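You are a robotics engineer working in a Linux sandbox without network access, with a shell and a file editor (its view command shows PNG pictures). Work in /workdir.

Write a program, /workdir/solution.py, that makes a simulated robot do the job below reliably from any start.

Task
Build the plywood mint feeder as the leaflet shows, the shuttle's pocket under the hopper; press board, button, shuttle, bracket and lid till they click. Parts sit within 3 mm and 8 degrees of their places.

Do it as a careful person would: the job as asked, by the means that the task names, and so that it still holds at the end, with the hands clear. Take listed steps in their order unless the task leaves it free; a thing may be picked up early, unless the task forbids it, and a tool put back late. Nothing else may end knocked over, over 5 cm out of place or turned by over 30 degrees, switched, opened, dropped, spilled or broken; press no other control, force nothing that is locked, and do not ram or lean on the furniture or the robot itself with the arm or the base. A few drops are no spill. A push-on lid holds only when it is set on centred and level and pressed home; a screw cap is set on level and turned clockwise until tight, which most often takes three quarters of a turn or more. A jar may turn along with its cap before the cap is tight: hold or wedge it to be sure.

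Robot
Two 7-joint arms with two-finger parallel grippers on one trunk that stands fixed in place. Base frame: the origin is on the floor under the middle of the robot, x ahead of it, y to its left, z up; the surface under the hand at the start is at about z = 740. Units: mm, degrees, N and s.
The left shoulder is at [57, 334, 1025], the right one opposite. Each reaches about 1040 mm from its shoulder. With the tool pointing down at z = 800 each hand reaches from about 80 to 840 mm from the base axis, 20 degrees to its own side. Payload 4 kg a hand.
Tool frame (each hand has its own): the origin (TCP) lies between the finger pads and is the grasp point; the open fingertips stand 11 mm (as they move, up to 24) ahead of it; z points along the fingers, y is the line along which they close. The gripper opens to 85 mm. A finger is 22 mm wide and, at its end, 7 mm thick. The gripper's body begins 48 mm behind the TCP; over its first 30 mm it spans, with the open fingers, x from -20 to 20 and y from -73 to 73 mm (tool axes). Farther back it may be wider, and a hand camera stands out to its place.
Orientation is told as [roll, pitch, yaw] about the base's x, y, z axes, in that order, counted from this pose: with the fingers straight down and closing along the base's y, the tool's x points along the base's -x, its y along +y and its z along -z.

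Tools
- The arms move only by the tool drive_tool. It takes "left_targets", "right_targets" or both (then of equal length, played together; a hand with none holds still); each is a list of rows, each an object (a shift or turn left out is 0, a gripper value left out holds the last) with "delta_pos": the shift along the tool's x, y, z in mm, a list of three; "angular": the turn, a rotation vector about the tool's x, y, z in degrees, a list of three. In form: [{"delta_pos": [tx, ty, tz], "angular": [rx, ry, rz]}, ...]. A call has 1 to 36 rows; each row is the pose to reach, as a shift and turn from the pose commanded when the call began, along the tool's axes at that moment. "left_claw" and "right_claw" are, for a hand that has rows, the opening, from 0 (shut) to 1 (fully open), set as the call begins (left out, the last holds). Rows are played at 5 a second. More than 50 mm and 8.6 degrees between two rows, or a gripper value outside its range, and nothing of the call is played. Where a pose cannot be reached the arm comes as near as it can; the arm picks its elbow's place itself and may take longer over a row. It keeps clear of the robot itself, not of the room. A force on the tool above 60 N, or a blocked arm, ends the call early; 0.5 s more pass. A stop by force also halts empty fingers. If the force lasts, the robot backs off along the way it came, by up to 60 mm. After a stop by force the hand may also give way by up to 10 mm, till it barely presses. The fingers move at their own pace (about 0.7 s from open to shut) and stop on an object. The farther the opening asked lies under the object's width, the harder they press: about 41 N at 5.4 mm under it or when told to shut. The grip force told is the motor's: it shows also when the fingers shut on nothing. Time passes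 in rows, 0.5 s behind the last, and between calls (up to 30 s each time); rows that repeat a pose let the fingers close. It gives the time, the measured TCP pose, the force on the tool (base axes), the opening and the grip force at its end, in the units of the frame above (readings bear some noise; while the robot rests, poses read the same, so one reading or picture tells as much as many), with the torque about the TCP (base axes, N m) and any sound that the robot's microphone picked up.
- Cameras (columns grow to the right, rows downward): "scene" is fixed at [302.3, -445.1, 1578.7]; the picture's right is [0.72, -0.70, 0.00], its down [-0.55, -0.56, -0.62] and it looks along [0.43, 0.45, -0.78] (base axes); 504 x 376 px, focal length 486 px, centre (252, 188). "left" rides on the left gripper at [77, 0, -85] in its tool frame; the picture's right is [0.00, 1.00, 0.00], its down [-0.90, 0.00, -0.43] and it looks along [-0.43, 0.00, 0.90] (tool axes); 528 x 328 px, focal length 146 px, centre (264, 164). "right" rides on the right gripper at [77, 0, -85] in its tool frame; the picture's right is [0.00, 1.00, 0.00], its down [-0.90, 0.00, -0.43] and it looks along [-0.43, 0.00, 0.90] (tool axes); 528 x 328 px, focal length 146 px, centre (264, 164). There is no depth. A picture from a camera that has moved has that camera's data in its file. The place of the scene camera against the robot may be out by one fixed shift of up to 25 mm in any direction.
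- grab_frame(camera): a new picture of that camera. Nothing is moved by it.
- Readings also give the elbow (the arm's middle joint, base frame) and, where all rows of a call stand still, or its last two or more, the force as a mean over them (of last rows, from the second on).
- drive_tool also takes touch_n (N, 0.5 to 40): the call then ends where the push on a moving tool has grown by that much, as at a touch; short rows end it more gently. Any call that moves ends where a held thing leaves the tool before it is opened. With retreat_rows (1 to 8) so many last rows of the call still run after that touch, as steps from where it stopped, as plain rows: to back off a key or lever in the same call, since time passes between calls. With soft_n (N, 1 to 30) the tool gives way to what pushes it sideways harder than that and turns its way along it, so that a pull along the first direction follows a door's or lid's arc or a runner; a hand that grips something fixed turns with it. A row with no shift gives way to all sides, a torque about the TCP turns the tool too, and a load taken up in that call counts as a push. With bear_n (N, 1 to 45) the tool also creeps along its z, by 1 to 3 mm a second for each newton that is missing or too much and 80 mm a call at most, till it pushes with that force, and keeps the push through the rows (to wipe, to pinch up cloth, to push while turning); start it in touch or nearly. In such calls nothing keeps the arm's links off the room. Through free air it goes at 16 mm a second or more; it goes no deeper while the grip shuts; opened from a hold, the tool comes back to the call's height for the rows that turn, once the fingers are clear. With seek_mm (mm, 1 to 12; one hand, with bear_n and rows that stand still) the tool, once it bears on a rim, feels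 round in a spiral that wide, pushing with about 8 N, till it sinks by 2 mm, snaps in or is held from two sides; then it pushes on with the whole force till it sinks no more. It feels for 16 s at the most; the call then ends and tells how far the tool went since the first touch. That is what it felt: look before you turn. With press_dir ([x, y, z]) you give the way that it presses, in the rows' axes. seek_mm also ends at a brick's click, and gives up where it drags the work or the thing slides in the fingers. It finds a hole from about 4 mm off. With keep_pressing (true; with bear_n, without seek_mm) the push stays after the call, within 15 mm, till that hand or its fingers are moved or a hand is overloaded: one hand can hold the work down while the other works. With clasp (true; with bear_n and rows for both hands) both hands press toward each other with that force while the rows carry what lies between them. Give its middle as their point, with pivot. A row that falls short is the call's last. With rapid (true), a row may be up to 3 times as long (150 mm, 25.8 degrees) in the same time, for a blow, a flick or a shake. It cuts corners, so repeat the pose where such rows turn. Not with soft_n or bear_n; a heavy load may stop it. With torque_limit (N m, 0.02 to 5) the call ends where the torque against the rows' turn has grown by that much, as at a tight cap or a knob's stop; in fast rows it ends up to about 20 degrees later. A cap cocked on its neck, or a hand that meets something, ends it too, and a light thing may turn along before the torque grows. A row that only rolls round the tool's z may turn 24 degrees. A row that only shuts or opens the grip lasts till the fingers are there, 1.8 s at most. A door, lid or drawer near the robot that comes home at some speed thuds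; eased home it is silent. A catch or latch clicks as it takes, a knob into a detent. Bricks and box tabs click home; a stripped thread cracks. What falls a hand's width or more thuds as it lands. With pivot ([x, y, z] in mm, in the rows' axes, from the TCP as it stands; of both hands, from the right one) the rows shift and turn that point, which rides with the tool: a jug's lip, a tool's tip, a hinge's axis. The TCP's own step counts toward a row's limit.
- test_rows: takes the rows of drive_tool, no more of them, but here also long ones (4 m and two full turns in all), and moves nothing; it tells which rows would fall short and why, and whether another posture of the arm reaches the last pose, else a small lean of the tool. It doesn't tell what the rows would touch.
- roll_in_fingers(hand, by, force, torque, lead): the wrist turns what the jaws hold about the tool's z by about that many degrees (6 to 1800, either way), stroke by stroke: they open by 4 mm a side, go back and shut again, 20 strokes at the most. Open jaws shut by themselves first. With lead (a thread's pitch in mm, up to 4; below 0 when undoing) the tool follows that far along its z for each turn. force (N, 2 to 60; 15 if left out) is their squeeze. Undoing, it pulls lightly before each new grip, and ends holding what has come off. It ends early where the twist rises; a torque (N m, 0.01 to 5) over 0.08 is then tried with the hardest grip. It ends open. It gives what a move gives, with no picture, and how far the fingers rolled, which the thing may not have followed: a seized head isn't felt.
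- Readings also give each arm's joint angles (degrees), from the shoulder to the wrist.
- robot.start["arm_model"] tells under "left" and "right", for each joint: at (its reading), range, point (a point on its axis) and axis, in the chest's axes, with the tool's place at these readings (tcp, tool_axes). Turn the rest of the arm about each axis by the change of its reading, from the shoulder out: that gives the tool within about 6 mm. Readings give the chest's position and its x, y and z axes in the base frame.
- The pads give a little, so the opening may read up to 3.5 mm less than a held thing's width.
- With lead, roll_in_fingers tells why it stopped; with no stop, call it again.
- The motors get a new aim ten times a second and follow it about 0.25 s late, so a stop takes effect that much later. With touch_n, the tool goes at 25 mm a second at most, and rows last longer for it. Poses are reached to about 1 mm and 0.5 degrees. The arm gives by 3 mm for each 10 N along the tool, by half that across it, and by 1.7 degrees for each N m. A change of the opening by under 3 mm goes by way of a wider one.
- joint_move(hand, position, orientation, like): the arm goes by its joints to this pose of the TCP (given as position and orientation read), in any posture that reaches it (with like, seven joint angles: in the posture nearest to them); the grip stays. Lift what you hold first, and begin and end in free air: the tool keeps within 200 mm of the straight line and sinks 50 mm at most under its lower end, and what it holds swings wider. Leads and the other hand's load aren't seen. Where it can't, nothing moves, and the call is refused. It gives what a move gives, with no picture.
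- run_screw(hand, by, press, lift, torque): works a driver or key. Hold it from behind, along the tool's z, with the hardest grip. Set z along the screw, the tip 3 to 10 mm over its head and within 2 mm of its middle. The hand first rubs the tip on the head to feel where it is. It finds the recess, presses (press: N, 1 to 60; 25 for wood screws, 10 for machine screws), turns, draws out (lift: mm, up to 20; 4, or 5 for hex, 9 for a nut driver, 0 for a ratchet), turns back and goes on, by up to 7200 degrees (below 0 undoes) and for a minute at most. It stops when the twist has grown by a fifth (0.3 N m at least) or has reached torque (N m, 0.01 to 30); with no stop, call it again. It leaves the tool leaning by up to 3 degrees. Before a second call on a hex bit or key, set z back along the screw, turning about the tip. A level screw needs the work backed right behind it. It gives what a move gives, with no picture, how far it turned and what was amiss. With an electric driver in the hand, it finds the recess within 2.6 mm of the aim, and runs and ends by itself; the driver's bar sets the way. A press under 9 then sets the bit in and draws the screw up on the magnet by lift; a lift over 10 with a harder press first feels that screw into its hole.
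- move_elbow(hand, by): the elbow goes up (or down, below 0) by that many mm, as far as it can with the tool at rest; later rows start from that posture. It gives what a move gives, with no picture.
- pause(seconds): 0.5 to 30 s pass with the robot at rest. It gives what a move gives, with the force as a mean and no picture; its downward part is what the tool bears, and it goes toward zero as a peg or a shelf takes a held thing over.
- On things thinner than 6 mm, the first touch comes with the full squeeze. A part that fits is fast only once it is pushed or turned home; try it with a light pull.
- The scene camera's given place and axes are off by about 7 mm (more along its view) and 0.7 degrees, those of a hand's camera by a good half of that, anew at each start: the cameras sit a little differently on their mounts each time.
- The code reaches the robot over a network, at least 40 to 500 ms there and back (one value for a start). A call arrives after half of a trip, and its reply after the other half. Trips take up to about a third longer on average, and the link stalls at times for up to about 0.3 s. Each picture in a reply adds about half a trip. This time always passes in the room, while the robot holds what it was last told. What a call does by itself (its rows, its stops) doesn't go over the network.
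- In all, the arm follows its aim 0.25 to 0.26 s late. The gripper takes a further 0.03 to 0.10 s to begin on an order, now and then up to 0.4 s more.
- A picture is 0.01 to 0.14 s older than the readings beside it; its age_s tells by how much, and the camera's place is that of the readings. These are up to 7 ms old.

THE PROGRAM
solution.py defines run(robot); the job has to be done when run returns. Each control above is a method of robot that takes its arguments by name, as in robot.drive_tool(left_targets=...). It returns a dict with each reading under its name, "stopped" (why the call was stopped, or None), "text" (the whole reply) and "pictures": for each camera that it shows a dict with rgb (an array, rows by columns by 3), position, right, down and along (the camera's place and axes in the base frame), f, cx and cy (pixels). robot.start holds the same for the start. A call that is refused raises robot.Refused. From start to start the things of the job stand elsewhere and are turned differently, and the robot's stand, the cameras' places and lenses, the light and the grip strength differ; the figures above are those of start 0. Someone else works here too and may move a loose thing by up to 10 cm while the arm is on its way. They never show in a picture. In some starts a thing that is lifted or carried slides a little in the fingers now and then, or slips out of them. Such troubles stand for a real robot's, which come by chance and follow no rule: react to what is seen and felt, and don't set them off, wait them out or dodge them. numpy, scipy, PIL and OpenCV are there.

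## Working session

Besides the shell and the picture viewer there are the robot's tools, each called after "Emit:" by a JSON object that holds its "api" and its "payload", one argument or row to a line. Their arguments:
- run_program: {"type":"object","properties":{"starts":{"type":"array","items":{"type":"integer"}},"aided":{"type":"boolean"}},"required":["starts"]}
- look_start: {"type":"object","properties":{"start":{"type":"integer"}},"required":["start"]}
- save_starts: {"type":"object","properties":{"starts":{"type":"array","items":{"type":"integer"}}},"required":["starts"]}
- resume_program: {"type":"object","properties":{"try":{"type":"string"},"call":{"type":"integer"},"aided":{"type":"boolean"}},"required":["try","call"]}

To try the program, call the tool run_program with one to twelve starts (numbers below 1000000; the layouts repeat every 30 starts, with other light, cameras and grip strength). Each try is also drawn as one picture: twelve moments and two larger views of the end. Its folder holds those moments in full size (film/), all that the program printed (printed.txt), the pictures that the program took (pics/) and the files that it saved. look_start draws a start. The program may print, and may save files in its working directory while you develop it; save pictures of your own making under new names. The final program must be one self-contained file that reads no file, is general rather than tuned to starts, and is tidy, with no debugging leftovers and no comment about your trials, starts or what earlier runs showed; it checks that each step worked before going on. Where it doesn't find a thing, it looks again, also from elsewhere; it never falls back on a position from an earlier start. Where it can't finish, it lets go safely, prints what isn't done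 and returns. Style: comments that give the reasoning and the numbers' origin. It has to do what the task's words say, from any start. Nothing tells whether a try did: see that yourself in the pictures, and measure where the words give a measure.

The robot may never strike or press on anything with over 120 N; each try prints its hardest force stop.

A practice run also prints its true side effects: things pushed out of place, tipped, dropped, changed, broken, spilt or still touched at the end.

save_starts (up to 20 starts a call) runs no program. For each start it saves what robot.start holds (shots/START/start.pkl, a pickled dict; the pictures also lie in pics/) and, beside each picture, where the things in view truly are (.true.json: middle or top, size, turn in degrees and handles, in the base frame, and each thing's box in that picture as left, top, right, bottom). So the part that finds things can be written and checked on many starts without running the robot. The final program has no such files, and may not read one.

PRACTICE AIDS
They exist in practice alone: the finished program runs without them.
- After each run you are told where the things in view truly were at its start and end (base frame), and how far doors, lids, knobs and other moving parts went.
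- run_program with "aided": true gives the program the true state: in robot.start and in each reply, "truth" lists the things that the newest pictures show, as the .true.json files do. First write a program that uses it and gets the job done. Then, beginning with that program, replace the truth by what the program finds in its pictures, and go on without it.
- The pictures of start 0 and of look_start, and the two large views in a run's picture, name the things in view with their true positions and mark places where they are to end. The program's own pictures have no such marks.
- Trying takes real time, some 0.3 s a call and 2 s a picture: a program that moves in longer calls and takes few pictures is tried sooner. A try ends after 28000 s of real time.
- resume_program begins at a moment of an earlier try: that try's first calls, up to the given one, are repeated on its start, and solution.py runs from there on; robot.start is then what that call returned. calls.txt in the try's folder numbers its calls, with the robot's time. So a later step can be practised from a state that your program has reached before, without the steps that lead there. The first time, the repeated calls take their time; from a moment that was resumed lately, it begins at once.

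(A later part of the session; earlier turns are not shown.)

```bash
cd /workdir; cat src/e_arm.py; cat src/b_parts.py
```

```text
# ---------------------------------------------------------------------------
# The arms
# ---------------------------------------------------------------------------

UPPER_ARM, FOREARM, HAND_LENGTH = 421.0, 314.5, 309.5  # as the robot's arm model gives them


class Trouble(Exception):
    """A move or a step that did not go as meant."""


def clearance(points, things):
    """How near the points come to the things or the table; 30 mm stands for anything farther."""
    least = min(30.0, points[:, 2].min() - TABLE + 2)  # the table's height is sure, the rest to 2 mm
    low, high = points.min(0), points.max(0)
    for thing in things:
        shape = thing.kind.shape
        if np.linalg.norm(np.clip(thing.middle, low, high) - thing.middle) < shape.radius + least:
            local = apply(inv(thing.pose), points)
            local = local[((local > shape.low - 30) & (local < shape.high + 30)).all(1)]
            if len(local):
                least = min(least, shape.depth_of(local).min())
    return least


@functools.lru_cache(None)
def hand_points(opening):
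    return np.r_[hand_shape(min(opening, 85)).skin, WRIST.skin[::2]]


def hand_at(pose, opening):
    """A hand, as a thing that is in the other hand's way."""
    return Thing(Kind("hand", Shape(*hand_shape(int(np.clip(opening, 0, 85))).solids, *WRIST.solids), HAND), pose)


def turned_apart(pose):
    """The tool's orientation as a tilt (a rotation vector) on top of a yaw."""
    tilt = swing(-UP, pose[:3, 2])
    return rotvec(tilt), heading(inv(tilt) @ pose @ TOOL_DOWN)


def glide(a, b, laps):
    """Poses from a to b that turn about the vertical the short way, plus so many whole turns."""
    (tilt_a, yaw_a), (tilt_b, yaw_b) = turned_apart(a), turned_apart(b)
    spin = wrap(yaw_b - yaw_a) + 360 * laps
    count = math.ceil(max(gap(a, b)[0] / 30, (abs(spin) + np.linalg.norm(tilt_b - tilt_a)) / 7.5, 1))
    return [shift(*(a[:3, 3] + share * (b - a)[:3, 3])) @ turn(*(tilt_a + share * (tilt_b - tilt_a)))
            @ turn(z=yaw_a + share * spin) @ TOOL_DOWN for share in np.linspace(0, 1, count + 1)]


class Arm:
    """One arm with its hand and camera.

    `held` is the thing in the hand, `grip` its pose in the tool's frame and `width` the opening on
    it. `seen` is that pose as the hand's camera makes it out, to compare later pictures with.
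    """

    def __init__(self, robot, side, sounds):
        self.robot, self.side, self.sign = robot, side, 1 if side == "left" else -1
        self.shoulder = np.array([60.0, 330.0 * self.sign, 1025.0])
        self.parking = self.own(420, 470, 1060, 60)
        self.lens, self.sounds = Lens(), sounds
        self.held = self.grip = self.width = self.seen = None
        self.note(robot.start)
        self.mount = inv(self.pose) @ picture_pose(robot.start["pictures"][side])

    def own(self, x, y, z, yaw, tilt=0.0):
        """A pose that is given for the left arm, mirrored to this one's side."""
        return shift(x, y * self.sign, z) @ turn(z=yaw * self.sign) @ turn(y=-tilt) @ TOOL_DOWN

    def note(self, reply):
        self.pose = shift(*reply[self.side + "_position"])
        self.pose[:3, :3] = Rotation.from_euler("xyz", reply[self.side + "_orientation"], True).as_matrix()
        self.pose = self.pose @ TOOL_DOWN
        self.opening, self.joints = reply[self.side + "_opening"], reply[self.side + "_joint angles"]
        self.force = np.array(reply[self.side + "_contact_force"])
        self.grips = self.opening > 2 and reply[self.side + "_finger_force"] > 2
        if self.held:
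            self.held.pose = self.pose @ self.grip
        return reply

    def call(self, control, **arguments):
        """Also counts the joints that are heard to snap home or to pop out."""
        try:
            reply = getattr(self.robot, control)(**arguments)
        except self.robot.Refused as refusal:
            raise Trouble(str(refusal)) from refusal
        for sound in ("snap", "pop"):
            self.sounds[sound] += (reply.get("heard") or "").count(sound)
        dbg_call(control, reply)  #D
        return reply

    @property
    def load(self):
        """Points on the held thing, in the tool's frame."""
        return apply(self.grip, self.held.kind.shape.skin[::3]) if self.held else None

    def look(self, past_load=False):
        picture = self.call("grab_frame", camera=self.side)["pictures"][self.side]
        load = [apply(self.grip, self.held.kind.shape.corners)] if past_load and self.held else []
        return View(picture, self.lens, picture_pose(picture) @ inv(self.mount), self.opening, load)

    # --- What the arm can reach ---

    def posture(self, pose):
        """The wrist's place and its three angles, with the elbow at its highest."""
        wrist = pose[:3, 3] - HAND_LENGTH * pose[:3, 2]
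        span, along = np.linalg.norm(wrist - self.shoulder), unit(wrist - self.shoulder)
        over = unit(UP - along * along[2])
        bend = math.acos(np.clip((span ** 2 + FOREARM ** 2 - UPPER_ARM ** 2) / (2 * span * FOREARM), -1, 1))
        forearm = math.cos(bend) * along - math.sin(bend) * over
        under = -math.sin(bend) * along - math.cos(bend) * over
        x, y, z = forearm @ pose[:3, :3]
        aside = math.atan2(pose[:3, 2] @ np.cross(forearm, under), pose[:3, 2] @ under)
        return wrist, span, *np.degrees([aside, math.acos(np.clip(z, -1, 1)), -self.sign * math.atan2(y, x)])

    def strain(self, pose):
        """How much of its room the arm uses up at this pose: over 1, the pose is ruled out.

        The bounds keep off the stretched arm (735 mm), the straight wrist, the joints' stops (175,
        117 and 175 degrees), the other arm's parking place and whatever stands beside the mat.
        """
        wrist, span, fifth, sixth, seventh = self.posture(pose)
        across = self.sign * np.array([wrist[1], pose[1, 3]])
        return max(abs(span - 520) / 198, abs(fifth) / 130, abs(sixth - 64) / 48, abs(seventh) / 160,
                   *np.abs(across - 180) / 390, (620 - wrist[0]) / 440)

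    def route(self, start, end, things, load=None):
        """Poses that go up, across and down again, or None.

        The way across is 20 mm over whatever is under the hand and its load (points in the tool's
        frame), so that a part that slips has not far to fall. The leaflet and the other hand are too
        tall for that: where they are in the way, the hand first draws back from them.
        """
        points = np.r_[hand_points(round(self.opening))[::6], hand_points(20)[::6], np.zeros((0, 3)) if load is None else load]
        tall = [thing for thing in things if thing.kind is LEAFLET or thing.kind.colour == HAND]
        floor = ndimage.grey_dilation(height_map([thing for thing in things if thing not in tall]), size=9) + 20
        backs = [shift(*(unit((self.shoulder - pose[:3, 3]) * (1, 0.5, 0)) * 130)) @ pose for pose in (start, end)]
        for stops in ([start, end], [start, backs[1], end], [start, backs[0], end], [start, *backs, end]):
            poses = []
            for a, b in zip(stops, stops[1:]):
                ways = [glide(a, b, laps) for laps in (0, -1, 1)]
                poses += min(ways, key=lambda way: np.abs(np.unwrap([self.posture(pose)[4] for pose in way],
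                                                                    period=360)).max().round())[bool(poses):]
            placed = np.array([apply(pose, points) for pose in poses])
            heights = np.array([pose[2, 3] for pose in poses])
            heights += np.maximum(0, (floor[cell_of(placed)] - placed[..., 2]).max(1))
            if load is None:  # what it is on its way to may have been moved into its path
                heights = np.maximum(heights, min(end[2, 3], TABLE + 180))
            # The arm cuts corners, so it climbs early and sinks late, and never dips between two humps.
            heights = ndimage.maximum_filter1d(heights, 3) if np.ptp(heights) < 150 else heights
            heights = np.minimum(np.maximum.accumulate(heights), np.maximum.accumulate(heights[::-1])[::-1])
            poses = [shift(z=height - pose[2, 3]) @ pose for pose, height in zip(poses, heights)]
            worst = max(1.0, self.strain(start), self.strain(end)) + 0.05
            nearest = min(10, *[clearance(apply(pose, points), tall) - 1 for pose in (start, end)])
            if all(self.strain(pose) < worst and clearance(apply(pose, points), tall) > nearest for pose in poses):
                return [poses[0], *poses, poses[-1], end, end]
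        return None

    # --- Moves ---

    def drive(self, poses, opening=None, **options):
        """One call. Rows count from the pose as it was read, so that errors don't add up."""
        rows = [{"delta_pos": step[:3, 3].tolist(), "angular": rotvec(step).tolist()}
                for step in inv(self.pose) @ np.array(poses)]
        if opening is not None:
            options[self.side + "_claw"] = float(np.clip(opening / 85, 0, 1))
        reply = self.note(self.call("drive_tool", **{self.side + "_targets": rows}, **options))
        dbg_reply(self, reply, options, poses[-1])  #D
        if self.held and (not self.grips or "left the tool" in (reply["stopped"] or "")):
            self.held.lost, self.held = True, None
            raise Trouble("the part left the fingers")
        return reply

    def follow(self, poses, stride=45.0, **options):
        """Goes through the poses in rows of `stride` mm and 8 degrees at most. Gives the last reply."""
        poses = list(poses)
        while True:
            rows = [self.pose]
            while poses and len(rows) <= 20:  # so that a call turns by less than half a turn
                distance, angle = gap(rows[-1], poses[0])
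                count = math.ceil(max(distance / stride, angle / 8, 1e-3))
                rows.append(between(rows[-1], poses.pop(0) if count == 1 else poses[0], 1 / count))
            reply = self.drive(rows[1:], **options)
            if reply["stopped"] and "touch_n" in options:
                return reply
            distance, angle = gap(self.pose, rows[-1])
            if reply["stopped"] or distance > 25 or angle > 5:
                raise Trouble(reply["stopped"] or f"the {self.side} hand fell short")
            if not poses:
                return reply

    def travel(self, target, things, opening=None):
        """Goes to the target without touching the things; the fingers open on the way up."""
        poses = self.route(self.pose, target, [thing for thing in things if thing is not self.held], self.load)
        if poses is None:
            raise Trouble(f"the {self.side} hand has no free way")
        if gap(self.pose, poses[0])[0] > 5:
            self.follow(poses[:2], 20 if self.held else 30)
        self.follow(poses[1:], 30 if self.held else 45, opening=opening)

    def fingers(self, opening):
        self.drive([self.pose], opening)

    def press(self, force, seconds, **options):
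        """Creeps straight down till it bears with that force."""
        return self.drive([self.pose] * round(5 * seconds), bear_n=force,
                          press_dir=(-self.pose[2, :3]).tolist(), **options)

    def settle(self, target, within, pivot=(0, 0, 0)):
        """Brings a point of the tool over its place at the target, unless it touches something.

        Each move ends some 0.5 mm astray and one under 0.7 mm is not made, so it tries a few times,
        going up and down by turns.
        """
        for _ in range(7):
            off = apply(target, pivot) - apply(self.pose, pivot)
            if np.linalg.norm(off[:2]) < within and abs(off[2]) < 2.5 and gap(self.pose, target)[1] < 0.7:
                return
            goal = shift(z=(0 if np.linalg.norm(off) > 1.2 else 1.2 if off[2] > 0 else -1.2)) @ target
            feel = {"touch_n": 5} if off[2] < -3 else {}
            if self.follow([goal, goal], 5 if feel else 20, **feel)["stopped"]:
                return


# ---------------------------------------------------------------------------
# The kit. Sizes are measured from close pictures of the parts, to about 0.3 mm. Each frame has
# its origin in the part's foot and its axes along those of the finished feeder.
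# ---------------------------------------------------------------------------

ON_EDGE = turn(*[120 / 3 ** 0.5] * 3)  # draws an outline in the y-z plane, and its depth along x


def rod(radius, z0, z1, material=MAT, x=0.0, y=0.0, **more):
    return Solid(circle(radius, x, y, 24 if radius > 4 else 12), z0, z1, material, **more)


def block(length, width, z0, z1, material=MAT, x=0.0, y=0.0, radius=0.0, **more):
    return Solid(rectangle(length, width, x, y, radius), z0, z1, material, **more)


def outline_round(*point_lists):
    points = np.concatenate(point_lists)
    return points[ConvexHull(points).vertices]


def arc(radius, first, last, count, x=0.0, y=0.0):
    angles = np.radians(np.linspace(first, last, count))
    return np.c_[x + radius * np.cos(angles), y + radius * np.sin(angles)]


GOOD, FAIR, POOR = 0.0, 1.5, 3.0  # what counts against a pinch


class Pinch:
    """Where the pads may close on a part: the middle between them, the line and the width.

    The fingertips go `depth` past the middle. With no line, any line across the part's z will do.
    A `thin` wall is squeezed with about half of the full force.
    """

    def __init__(self, middle, line, width, depth, cost=GOOD, thin=False):
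        self.middle, self.width, self.depth = np.array(middle, float), width, depth
        self.line = None if line is None else np.array(line, float)
        self.cost, self.thin = cost, thin


class Kind:
    """A sort of thing: its shape, the colour that it is found by and how it can be gripped.

    `folds` is 0 for a round thing, 2 for one that is the same after a half turn, else 1.
    """

    def __init__(self, name, shape, colour, folds=1, pinches=(), rests=()):
        self.name, self.shape, self.colour, self.folds = name, shape, colour, folds
        self.pinches = pinches
        self.rests = rests or [np.eye(4)]  # as it is laid out; first, as on the bare mat

    def weight(self):
        """Where its weight is, roughly."""
        steps = [np.linspace(a, b, 25) for a, b in zip(self.shape.low, self.shape.high)]
        cells = np.stack(np.meshgrid(*steps), -1).reshape(-1, 3)
        return cells[self.shape.depth_of(cells) < 0].mean(0)

    def falls(self):
        """The other ways it can come to lie: on the faces of its hull that its weight is over."""
        shape, weight = self.shape, self.weight
        faces = ConvexHull(shape.corners).equations
        heights = -(faces[:, :3] @ weight + faces[:, 3])
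        downs, poses = [-UP], []
        for face, height in sorted(zip(faces, heights), key=lambda pair: pair[1]):
            down = face[:3]
            turns = range(0, 360, 360 // self.folds if self.folds else 5)
            same = np.array([apply(turn(z=angle), down) for angle in turns])
            if (faces[:, :3] @ (weight + height * down) + faces[:, 3]).max() < 0.05 \
                    and (same @ np.array(downs).T).max() < math.cos(math.radians(20)):
                downs.append(down)
                poses.append(shift(z=-face[3]) @ swing(down, -UP))
        return poses

    def leans(self):
        """Attitudes all round, some 30 degrees apart, for a thing that has fallen against another."""
        spins = range(0, 360 // self.folds if self.folds else 1, 45)
        return [self.grounded(turn(y=angle) @ turn(z=spin))
                for angle in (25, 50, 75, 105, 130, 155) for spin in spins]

    def grounded(self, pose):
        """That attitude, with the middle over the origin and the lowest point at z = 0."""
        lowest = apply(pose, self.shape.corners)[:, 2].min()
        return shift(*-apply(pose, self.shape.centre)[:2], -lowest) @ pose


X_LINE, Y_LINE = (1, 0, 0), (0, 1, 0)

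BASE = Kind("base", Shape(
    block(190, 140, 0, 15, WOOD, radius=8, side=BURNT,
          holes=[block(6.4, 32.4, 4, 15, x=x, y=34) for x in (-76, 76)]),
    rod(21, 15, 17, ORANGE, -31, 22, holes=[rod(19.3, 15, 17, x=-31, y=22)]),
    rod(15, 15, 25, BLACK, 52, -36, holes=[rod(10.8, 15, 25, x=52, y=-36)]),
    block(29, 18, 15, 59, ORANGE, 5.5, 53, holes=[block(24.5, 14, 49, 59, x=5.5, y=53)]),
    *[rod(radius, z0, z1, BLACK, x, y) for x in (-69, -7) for y in (-20, -52)
      for radius, z0, z1 in ((3.5, 15, 19), (1.3, 19, 23))]),
    WOOD, pinches=[Pinch((5.5, 53, 42), Y_LINE, 18, 12), Pinch((5.5, 53, 42), X_LINE, 29, 12, FAIR)])

BOARD = Kind("board", Shape(
    block(72, 54, 0, 1.6, BLACK,
          holes=[rod(2.1, 0, 1.6, x=x, y=y) for x in (-31, 31) for y in (-16, 16)]),
    block(15.4, 12, 1.6, 8.2, STEEL, -29.8, -1.6),
    *[block(46.6, 6, 1.6, 10, BLACK, y=y) for y in (-23.8, 23.8)]),
    BLACK, pinches=[Pinch((x, 0, 4), Y_LINE, 54, 4, FAIR if x else GOOD) for x in (0, -16, 16)])

BUTTON = Kind("button", Shape(
    rod(10, 0, 10, BLACK), rod(15.3, 10, 17.6, BLACK), rod(11.6, 17.6, 20.5, RED),
    Solid(circle(11.6), 20.5, 23, RED, upper=circle(5))),
    RED, 0, [Pinch((0, 0, 14), None, 30.6, 2.5)])

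# The glossy rim is as pale as the mat, and the edge of the floor inside never shows.
CUP = Kind("cup", Shape(
    Solid(circle(18), 0, 24.5, GREEN, upper=circle(21.9),
          holes=[Solid(circle(1), 2, 24.5, upper=circle(20.6))]),
    rod(22.3, 24.5, 30, MAT, side=GREEN, holes=[rod(20.6, 24.5, 30)])),
    GREEN, 0, [Pinch((0, 0, 26), None, 44.7, 6, thin=True)])

SERVO = Kind("servo", Shape(
    block(22.5, 12, 0, 22, BLUE), block(32, 12, 16.2, 18.1, BLUE),
    rod(5, 22, 29.5, BLUE, -5.5), rod(2.3, 29.5, 34, WHITE, -5.5)),
    BLUE, pinches=[Pinch((0, 0, 17), Y_LINE, 12, 4.5), Pinch((0, 0, 17), X_LINE, 32, 4.5, FAIR)])

WALL = Kind("wall", Shape(
    Solid(rectangle(58, 58, 0, 40), -3, 3, WOOD, side=BURNT, pose=ON_EDGE,
          holes=[rod(11, -3, 3, y=40, pose=ON_EDGE)]),
    Solid(outline_round(rectangle(20, 6, 0, 72), rectangle(15.5, 9, 0, 73.5)), -3, 3, WOOD,
          side=BURNT, pose=ON_EDGE),
    Solid(rectangle(32, 11, 0, 5.5), -3, 3, WOOD, side=BURNT, pose=ON_EDGE)),
    WOOD, 2, [Pinch((0, 0, 62), X_LINE, 6, 8), Pinch((0, 0, 54), Y_LINE, 58, 8, FAIR)],
    # It can't stand on its tab, but does in the rack, whose slots end 4 mm over the mat.
    rests=[shift(z=3) @ turn(y=90), shift(z=4)])

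DECK = Kind("deck", Shape(
    block(176, 58, 0, 6, WOOD, radius=5, side=BURNT,
          holes=[block(6.6, 20.6, 0, 6, x=-76), block(6.6, 20.6, 0, 6, x=76),
                 rod(12.5, 0, 6, x=-22, y=-4), rod(7, 0, 6, y=19)]),
    *[rod(2.9, 6, 14, WOOD, 58, y, side=BURNT) for y in (5, -13)]),
    WOOD, pinches=[Pinch((x, 0, 3), Y_LINE, 58, 5, FAIR if x else GOOD) for x in (0, -20, 20, -45, 45)],
    # It may lie on its 12 mm stand, or hang off it with an end or with a long side.
    rests=[np.eye(4), shift(z=12), shift(z=9) @ turn(y=6), shift(z=9) @ turn(y=-6),
           shift(z=10) @ turn(x=19), shift(z=10) @ turn(x=-19)])

SHUTTLE = Kind("shuttle", Shape(
    Solid(outline_round(arc(15.3, -148, -54, 9, 22, -23), arc(47.3, -46.3, 34.4, 14),
                        arc(7.8, 115, 210, 8)), 0, 4.8, WHITE, holes=[rod(11.7, 0, 4.8, x=22, y=-23)]),
    rod(7.4, 4.8, 17.6, WHITE)),
    WHITE, pinches=[Pinch((0, 0, 12), None, 15, 5.5)])

BRACKET = Kind("bracket", Shape(
    rod(17.5, 7, 21, ORANGE, holes=[rod(15.5, 8, 21), rod(11.7, 7, 8.01)]),
    block(16, 34, 0, 20, ORANGE, 36, radius=2, holes=[rod(3.2, 0, 20, x=36, y=y) for y in (-9, 9)]),
    block(14, 14, 7, 16, ORANGE, 22.5)),
    ORANGE, pinches=[Pinch((36, 0, 12), Y_LINE, 34, 5.5)],
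    rests=[shift(z=-4.4) @ turn(y=-8.5), np.eye(4)])  # the ring's weight tips it off its block

TUBE = Kind("tube", Shape(rod(14, 0, 60, GLASS), rod(14, 60, 71.5, GREEN), rod(14, 71.5, 85, GLASS)),
            GREEN, 0, [Pinch((0, 0, z), None, 28, 12, cost, True) for z, cost in ((62, GOOD), (45, FAIR))])

LID = Kind("lid", Shape(rod(16.7, 0, 11.8, RED)), RED, 0, [Pinch((0, 0, 6), None, 33.5, 5, thin=True)])

# Things that are no part of the feeder, and stay where they are.
LEAFLET = Kind("leaflet", Shape(
    Solid(np.array([(-96.0, 0), (96, 0), (39, 265)]), -210, 210, WHITE, pose=ON_EDGE)), WHITE)
RACK = Kind("rack", Shape(block(100, 68, 0, 15, GREY, radius=5)), GREY, 2)
STAND = Kind("deck stand", Shape(block(10, 38, 0, 12, GREY, -50), block(10, 38, 0, 12, GREY, 50),
                                 block(90, 12, 0, 4, GREY)), GREY, 2)
PAD = Kind("bracket pad", Shape(block(26, 26, 0, 6.5, GREY)), GREY, 2)


# ---------------------------------------------------------------------------
# The hand, in its tool frame: the data sheet's figures, the rest measured from the other camera
# ---------------------------------------------------------------------------

def tip_reach(opening):
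    """How far the fingertips stand ahead of the TCP: 11 mm open and 24 shut, on a 57 mm link."""
    return math.sqrt(57.15 ** 2 - (opening / 2 - 5.5) ** 2) - 32.6


@functools.lru_cache(None)
def hand_shape(opening):
    """The hand at a whole number of mm of opening. The first four solids are the two fingers."""
    inner, tip = opening / 2, tip_reach(opening)
    knee = (inner + 31, tip - 46)
    outer = math.hypot(60, 0.45 * inner)  # the outer links' elbows spread from 60 to 63 mm
    fingers, links = [], []
    for side in (1, -1):
        def plate(half, *corners):
            return Solid(outline_round(np.array(corners) * (side, 1)), -half, half, HAND, pose=ON_EDGE)

        fingers += [plate(11, (inner, tip), (inner + 7.5, tip), (inner + 7.5, tip - 38), (inner, tip - 38)),
                    plate(11, (inner + 7.5, tip - 6), (inner + 14, tip - 8), (inner + 14, tip - 38),
                          (inner + 7.5, tip - 38))]
        links += [plate(14, (inner, tip - 38), (inner + 16, tip - 38), knee, (inner + 31, tip - 58),
                        (inner + 2, tip - 52)),
                  plate(20, (inner + 2, tip - 46), (inner + 16, tip - 44), (22, -78), (6, -84)),
                  plate(13, knee, (inner + 35, tip - 54), (outer + 6, -92), (30, -100),
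                        (inner + 18, tip - 54))]
    palm = np.array([(20.0, -48), (-20, -48), (-41, -78), (-38, -100), (38, -100), (41, -78)])
    return Shape(*fingers, *links, Solid(outline_round(palm), -21, 21, HAND, pose=ON_EDGE),
                 rod(39, -190, -98, HAND), block(28, 36, -128, -78, HAND, -44))


# These ride behind or round the camera, so they are in the way but never in its picture.
WRIST = Shape(block(66, 46, -128, -79, HAND, 69), block(50, 112, -192, -124, HAND, 61),
              rod(47, -340, -190, HAND))
```

```bash
cd /workdir; sed -n 293,318p src/g_job.py; cat src/d_search.py
```

```text
                return [(cost, place @ rest) for rest in map(kind.grounded, attitudes(move)) for cost, place in places]

            move = first_move(proper, goals_for, self.things) or first_move(makeshift(), goals_for, self.things)
            if move:
                self.take(move)
                thing.moves += 1
                return self.set_down(move.arm, move.goal, number == 0)
        raise Trouble(f"there is no way to take the {kind.name}")

    def put_away(self, arm):
        thing, kind = arm.held, arm.held.kind
        for rest in (kind.rests[0], thing.pose):
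            places = spare_places([arm], thing, room_needed(kind, rest is kind.rests[0]), self.things, self.area)
            goal = best_drop(arm, [(cost, place @ kind.grounded(rest)) for cost, place in places], self.things)
            if goal is not None:
                return self.set_down(arm, goal, rest is kind.rests[0])
        raise Trouble(f"there is no place for the {kind.name}")

    def fetch_base(self):
        """Brings the base to where both hands reach all of it, if it isn't there and there is room."""
        places = base_places(self.arms, self.base, self.things, self.area)
        self.base_handy = any(pose is self.base.pose for _, pose in places)
        if places and not self.base_handy:
            move = best_move(self.proper_takes(self.base), lambda _: places[:200], self.things)
            if move:
                self.take(move)


# ---------------------------------------------------------------------------
# Finding things
# ---------------------------------------------------------------------------

TABLE = 740.0  # the height of the mat, from the robot's data sheet
CELL = 4.0  # of the maps of the table, which cover all that the arms reach
MAP_X, MAP_Y = np.meshgrid(np.arange(120, 1160, CELL), np.arange(-760, 760, CELL), indexing="ij")


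def cell_of(points):
    rows = np.clip(np.round((points[..., 0] - MAP_X[0, 0]) / CELL), 0, MAP_X.shape[0] - 1)
    columns = np.clip(np.round((points[..., 1] - MAP_Y[0, 0]) / CELL), 0, MAP_X.shape[1] - 1)
    return rows.astype(int), columns.astype(int)


class Thing:
    """A kind of thing at a pose. While it is `lost`, the pose is only where it was last, if anywhere.

    `seat` is its pose in the base's frame once it is built in. One that has `strayed` may have tumbled.
    `moves` counts how often it has been set aside, and `taken_at` is where it was last picked up.
    """

    def __init__(self, kind, pose=None):
        self.kind, self.pose, self.seat, self.taken_at = kind, pose, None, None
        self.lost, self.strayed, self.moves = pose is None, False, 0

    @property
    def body(self):
        return self.kind.shape, self.pose

    @property
    def middle(self):
        return apply(self.pose, self.kind.shape.centre)


def bodies(things):
    return [thing.body for thing in things]


@functools.lru_cache(64)
def height_of(shape, pose_bytes):
    eye = np.array([600.0, 0.0, 1e6])  # so far up that its rays are as good as plumb
    rays = unit(np.stack([MAP_X, MAP_Y, np.full(MAP_X.shape, TABLE)], -1).reshape(-1, 3) - eye)
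    far = cast([(shape, np.frombuffer(pose_bytes).reshape(4, 4))], eye, rays)[0]
    return np.float32(np.maximum(eye[2] + rays[:, 2] * far, TABLE)).reshape(MAP_X.shape)


def height_map(things):
    heights = np.full(MAP_X.shape, TABLE, np.float32)
    for thing in things:
        heights = np.maximum(heights, height_of(thing.kind.shape, thing.pose.tobytes()))
    return heights


def colour_map(material, views, masks, heights):
    """How much the views agree that this material is at that height over each cell."""
    points = np.stack([MAP_X, MAP_Y, heights + 0 * MAP_X], -1)
    total, weights = 0.0, 0.03  # a tenth of what a view from 270 mm weighs
    for view, mask in zip(views, masks):
        pixels = view.project(points)
        weight = view.sample(mask, pixels) * (view.focal / np.linalg.norm(points - view.pose[:3, 3], axis=2)) ** 2
        total, weights = total + weight * view.sample(view.shares[material], pixels), weights + weight
    return total / weights


def mat_area(views):
    """The cells of the mat, without a rim of 12 mm. Nothing beyond it belongs to the job."""
    green = colour_map(MAT, views, [view.unclaimed([]) for view in views], TABLE) > 0.4
    labels, count = ndimage.label(ndimage.binary_opening(green, iterations=3))
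    area = np.zeros(MAP_X.shape, np.uint8)
    if count:
        largest = labels == 1 + np.argmax(np.bincount(labels.ravel())[1:])
        cv2.fillConvexPoly(area, cv2.convexHull(np.int32(np.argwhere(largest)[:, ::-1])), 1)
    return ndimage.binary_erosion(area, iterations=3)


def best_views(views, masks, point, radius, count):
    """The views that show the most of a ball there, and in the most detail."""
    ball = point + 0.6 * radius * np.r_[np.eye(3)[:2], -np.eye(3)[:2], np.zeros((1, 3))]
    worth = [view.sample(mask, view.project(ball)[None]).mean() / np.linalg.norm(point - view.pose[:3, 3])
             for view, mask in zip(views, masks)]
    return [k for k in np.argsort(worth)[::-1][:count] if worth[k] > 0]


class Patch:
    """A small, coarse cut-out of a view, in which a drawn shape is slid over its colours."""

    def __init__(self, view, mask, point, kind, slides):
        self.view, self.kind = view, kind
        centre = view.project(point)
        ball = point + kind.shape.radius * unit(np.array(list(itertools.product((-1, 0, 1), repeat=3))))
        half = np.clip(np.abs(view.project(ball) - centre).max(), 4, 400)
        step = max(1.0, half / 18)
        moves = np.clip((view.project(point + slides) - centre) / step, -30, 30)
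        inner = int(half / step) + 3
        spare = int(np.abs(moves).max()) + 2
        self.moves = moves + spare
        grid = centre + step * np.mgrid[-inner - spare:inner + spare + 1, -inner - spare:inner + spare + 1].T
        self.rays = view.rays(grid[spare:-spare, spare:-spare].reshape(-1, 2))
        self.side = 2 * inner + 1

        def cut(image):
            return view.sample(cv2.blur(image, (round(step), round(step))), grid)

        self.mask = cut(mask)
        self.colours = {material: cut(view.shares[material] * mask)
                        for solid in kind.shape.solids for material in set(solid.materials)}

    def score(self, pose):
        """For each slide: the area whose colour fits, less that which doesn't and less the thing's
        own colour in a band around it. Also the whole area."""
        _, _, material, owner = cast([(self.kind.shape, pose)], self.view.pose[:3, 3], self.rays)
        material, inside = material.reshape(self.side, -1), np.uint8(owner == 0).reshape(self.side, -1)
        band = cv2.dilate(inside, np.ones((7, 7), np.uint8)) - cv2.dilate(inside, np.ones((3, 3), np.uint8))
        total = -0.5 * cv2.matchTemplate(self.mask, np.float32(inside), cv2.TM_CCORR)
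        for each, colour in self.colours.items():
            stencil = 1.5 * inside * (material == each) - 0.7 * band * (each == self.kind.colour)
            total += cv2.matchTemplate(colour, np.float32(stencil), cv2.TM_CCORR)
        return self.view.sample(total, self.moves[None])[0], inside.sum()


def doubt_of(kind, pose, place, loose=False):
    """How far a pose may be out. What lies plainly as it was laid out has only three freedoms."""
    plain = not loose and lean(pose) < 1.5 and kind not in (DECK, BRACKET, WALL)
    spin = kind.folds > 0 or not plain
    return np.array([place, place, 0, 0, 0, 2.0 * place * spin] if plain else
                    [place, place, 0.7 * place, 1.5 * place, 1.5 * place, 2.0 * place])


def merit(kind, pose, views, things):
    """One figure for what `match` gives. Right poses get over 0.4 in a close view. Only about two
    thirds of the clear tube's edges ever show, which is made up for."""
    edges, colours = match(kind.shape, pose, views, bodies(things))
    return edges * (0.4 + 0.6 * colours) * (1.5 if kind is TUBE else 1)


def fallen_merit(kind, pose, views, things):
    """The merit of a pose that may be anywhere, when all else is known.

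    One that is sunk into other things or hidden by them has few edges to prove, so it must also account
    for its colour and be neither buried nor afloat. Cup, lid and rack have hollows that the models lack.
    """
    points = apply(pose, kind.shape.skin)
    buried = points[:, 2] < TABLE - 2
    for thing in things:
        reach = thing.kind.shape.radius + 2 * kind.shape.radius
        if thing.kind not in (CUP, TUBE, RACK) and np.linalg.norm(thing.middle - points[0]) < reach:
            local = apply(inv(thing.pose), points)
            buried |= np.any([solid.buries(local) for solid in thing.kind.shape.solids], axis=0)
    afloat = max(0, (points[:, 2] - height_map(things)[cell_of(points)]).min() - 4)
    explained = coverage(kind.shape, pose, kind.colour, views, bodies(things))
    return merit(kind, pose, views, things) * min(1, explained + 0.1) / (1 + 8 * buried.mean() + afloat / 10)


def refit(kind, pose, views, things, loose, doubt=4, rating=merit):
    """The pose near this one that the views bear out best, and its merit."""
    pose = fit(kind.shape, pose, views, doubt_of(kind, pose, doubt, loose), bodies(things),
               [max(2, share * doubt) for share in (2, 1.5, 1, 0.7, 0, 0)])
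    return pose, rating(kind, pose, views, things)


def flipped(kind, pose, axis):
    """The pose after a half turn about the thing's own x, y or z axis. The tube is known by its band."""
    middle = kind.shape.solids[1].centre if kind is TUBE else kind.shape.centre
    return pose @ shift(*middle) @ turn(*180 * np.eye(3)[axis]) @ shift(*-middle)


def lid_way_up(pose, view):
    """The lid's outline is the same upside down. Its top is evenly red, with the darkest spots at
    over 0.7 of the brightest; on its hollow side the inner wall brings that under 0.5. From less than
    35 degrees over its face, that can't be told."""
    sight = unit(apply(inv(pose), view.pose[:3, 3]) - LID.shape.centre)[2]
    spots = np.concatenate([circle(radius) for radius in (5, 9, 12.5)])
    spots = apply(pose, np.c_[spots, np.full(len(spots), LID.shape.high[2] * (sight > 0))])
    dark, bright = np.percentile(view.sample(view.rgb[..., 0], view.project(spots)[None]), [8, 85])
    return flipped(LID, pose, 0) if abs(sight) > 0.57 and (dark < 0.6 * bright) == (sight > 0) else pose


def find_leaflet(views, area):
    """The leaflet is the largest pale patch on the mat, and its foot is that patch's long near edge."""
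    pale = (colour_map(WHITE, views, [view.unclaimed([]) for view in views], TABLE) > 0.3) & area
    labels, count = ndimage.label(ndimage.binary_opening(ndimage.binary_closing(pale, iterations=2)))
    sizes = np.bincount(labels.ravel())[1:]
    if not count or sizes.max() * CELL ** 2 < 100 ** 2:
        return None
    cells = np.c_[MAP_X.ravel(), MAP_Y.ravel(), np.zeros(MAP_X.size)][labels.ravel() == 1 + sizes.argmax()]
    options = []
    for yaw in range(-150, -29, 2):
        across, back, _ = apply(turn(z=-yaw), cells).T
        front = np.percentile(back, 0.5)
        foot = across[back < front + 20]
        middle = np.percentile(foot, [2, 98]).mean()
        options.append((len(foot), turn(z=yaw) @ shift(middle, front - LEAFLET.shape.low[1], TABLE)))
    pose = max(options, key=lambda option: option[0])[1]
    return fit(LEAFLET.shape, pose, views, (10, 10, 0, 0, 0, 3), reaches=(8, 5, 3))


def seeds(kind, views, masks, area, ground, fallen):
    """The cells over which the views show the most of the thing's colour."""
    shape = kind.shape
    marks = [(kind.colour, next(solid.centre[2] for solid in shape.solids if kind.colour in solid.materials))]
    if fallen:  # it lies low then, and the button may show nothing but its black back
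        marks += [(kind.colour, 6.0)] + [(BLACK, 10.0)] * (kind is BUTTON)
    signs = np.max([ndimage.gaussian_filter(colour_map(colour, views, masks, ground + level) * area,
                                            min(0.35 * shape.radius, 50) / CELL) for colour, level in marks], axis=0)
    peaks = np.argwhere((signs == ndimage.maximum_filter(signs, size=5)) & (signs > max(0.25 * signs.max(), 0.01)))
    return sorted(map(tuple, peaks), key=lambda cell: -signs[cell])[:4]


def guesses_at(kind, rest, foot, views, masks):
    """For each heading of the thing in that attitude: how well its colours fit near the foot, and where."""
    shape = kind.shape
    span = np.linspace(-1, 1, 21) * max(14, 0.5 * shape.radius)
    slides = np.stack(np.meshgrid(span, span, [0.0]), -1).reshape(-1, 3)
    middle = foot + apply(rest, shape.centre) * UP
    patches = [Patch(views[k], masks[k], middle, kind, slides) for k in best_views(views, masks, middle, shape.radius, 4)]
    level = lean(rest) < 1 or lean(rest) > 179
    for yaw in range(0, 360 if not level else 360 // kind.folds if kind.folds else 1, 12) if patches else ():
        pose = turn(z=yaw) @ rest
        pose = shift(*middle - apply(pose, shape.centre)) @ pose
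        scores, areas = zip(*[patch.score(pose) for patch in patches])
        scores = np.sum(scores, axis=0) / (sum(areas) + 10)
        yield scores.max(), shift(*slides[scores.argmax()]) @ pose


def search(kind, views, things, area, falls=None):
    """The pose in the area that the views bear out best, and its merit; the things are known.

    The thing is taken to lie as it was laid out, or else in one of the attitudes `falls`, on the mat
    or on top of other things.
    """
    shape, fallen = kind.shape, falls is not None
    masks = [view.unclaimed(things) for view in views]
    ground = ndimage.grey_opening(height_map(things), size=5) if fallen else np.full(MAP_X.shape, TABLE)
    guesses = []
    for cell in seeds(kind, views, masks, area, ground, fallen):
        for height, rest in itertools.product({TABLE, round(ground[cell])}, falls if fallen else kind.rests):
            guesses += guesses_at(kind, rest, np.array([MAP_X[cell], MAP_Y[cell], height]), views, masks)
    tried, best = [], (None, 0.0)
    for score, pose in sorted(guesses, key=lambda guess: -guess[0]):
        if len(tried) == (10 if fallen else 5) or score < 0.02:
            break
        if any(gap(pose, other)[0] < 0.4 * shape.radius and gap(pose, other)[1] < 18 for other in tried):
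            continue
        tried.append(pose)
        middle = apply(pose, shape.centre)
        near = [views[k] for k in best_views(views, masks, middle, shape.radius, 6)]
        if near:
            wide = max(3.0, min(9.0, 0.12 * shape.radius * near[0].scale(middle)))
            pose = fit(shape, pose, near, doubt_of(kind, pose, 6, fallen), bodies(things),
                       (wide, wide, 0.7 * wide, 3, 2, 2))
            best = max(best, (pose, (fallen_merit if fallen else merit)(kind, pose, near, things)), key=lambda pair: pair[1])
    return best


def shake(kind, best, views, things):
    """Tries poses round the best (pose, merit) so far, since what lies on or between other things is at
    no height or angle that could be guessed.

    Most tries are a little askew, and moved toward what is under them. The rest are the other way round,
    since a thing's ends may look alike from afar, or on another of its faces.
    """
    chance, heights, centre = np.random.default_rng(0), height_map(things), kind.shape.centre
    faces = itertools.cycle(kind.rests[:1] + kind.falls)
    for number in range(80):
        pose = best[0]
        if number % 8 == 0:
            pose = flipped(kind, pose, number % 3)
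        elif number % 8 == 4:
            face = next(faces)
            pose = swing(pose[:3, :3] @ face[2, :3], UP) @ pose
            pose = shift(*apply(best[0], centre) - apply(pose, centre)) @ pose
        else:
            pose = nudged(kind.shape, pose, chance.normal(0, (4, 4, 4, 12, 12, 8)), np.eye(3))
            points = apply(pose, kind.shape.skin)
            pose = shift(z=chance.random() * min(20, (heights[cell_of(points)] - points[:, 2]).max())) @ pose
        best = max(best, refit(kind, pose, views, things, True, 5, fallen_merit), key=lambda pair: pair[1])
    return best[0]


def search_fallen(kind, views, things, area, likely):
    """The best pose and its merit for a thing that may have fallen, or may be near a likely pose.

    A pose with more freedom always fits a little better, so each kind of pose has to beat the plainer
    ones by a margin: as it was laid out, lying on another face, leaning, and then anyhow.
    """
    masks = [view.unclaimed(things) for view in views]

    def near(pose):
        return [views[k] for k in best_views(views, masks, apply(pose, kind.shape.centre), kind.shape.radius, 4)]

    def better(best, pose, margin):
        worth = 0.0 if pose is None else fallen_merit(kind, pose, near(pose), things)
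        return (pose, worth) if worth > best[1] + margin else best

    best = better((None, 0.0), search(kind, views, things, area)[0], 0)
    for pose in likely:
        best = better(best, refit(kind, pose, near(pose), things, True)[0], 0.05)
    for falls, enough in ((kind.rests + kind.falls, 0.7), (kind.leans, 0.55)):
        if best[1] < enough:
            best = better(best, search(kind, views, things, area, falls)[0], 0.08)
    if best[0] is None:
        return best
    return better(best, shake(kind, best, near(best[0]), things), 0.08 if lean(best[0]) < 12 else 0.01)


def bottom_of(kind, pose):
    return apply(pose, kind.shape.corners)[:, 2].min()


def on_mat(kind, pose):
    """Heights are only seen to about 2 mm: what comes that near to the mat is taken to touch it."""
    rise = bottom_of(kind, pose) - TABLE
    return shift(z=-rise) @ pose if rise < 2.5 else pose
```

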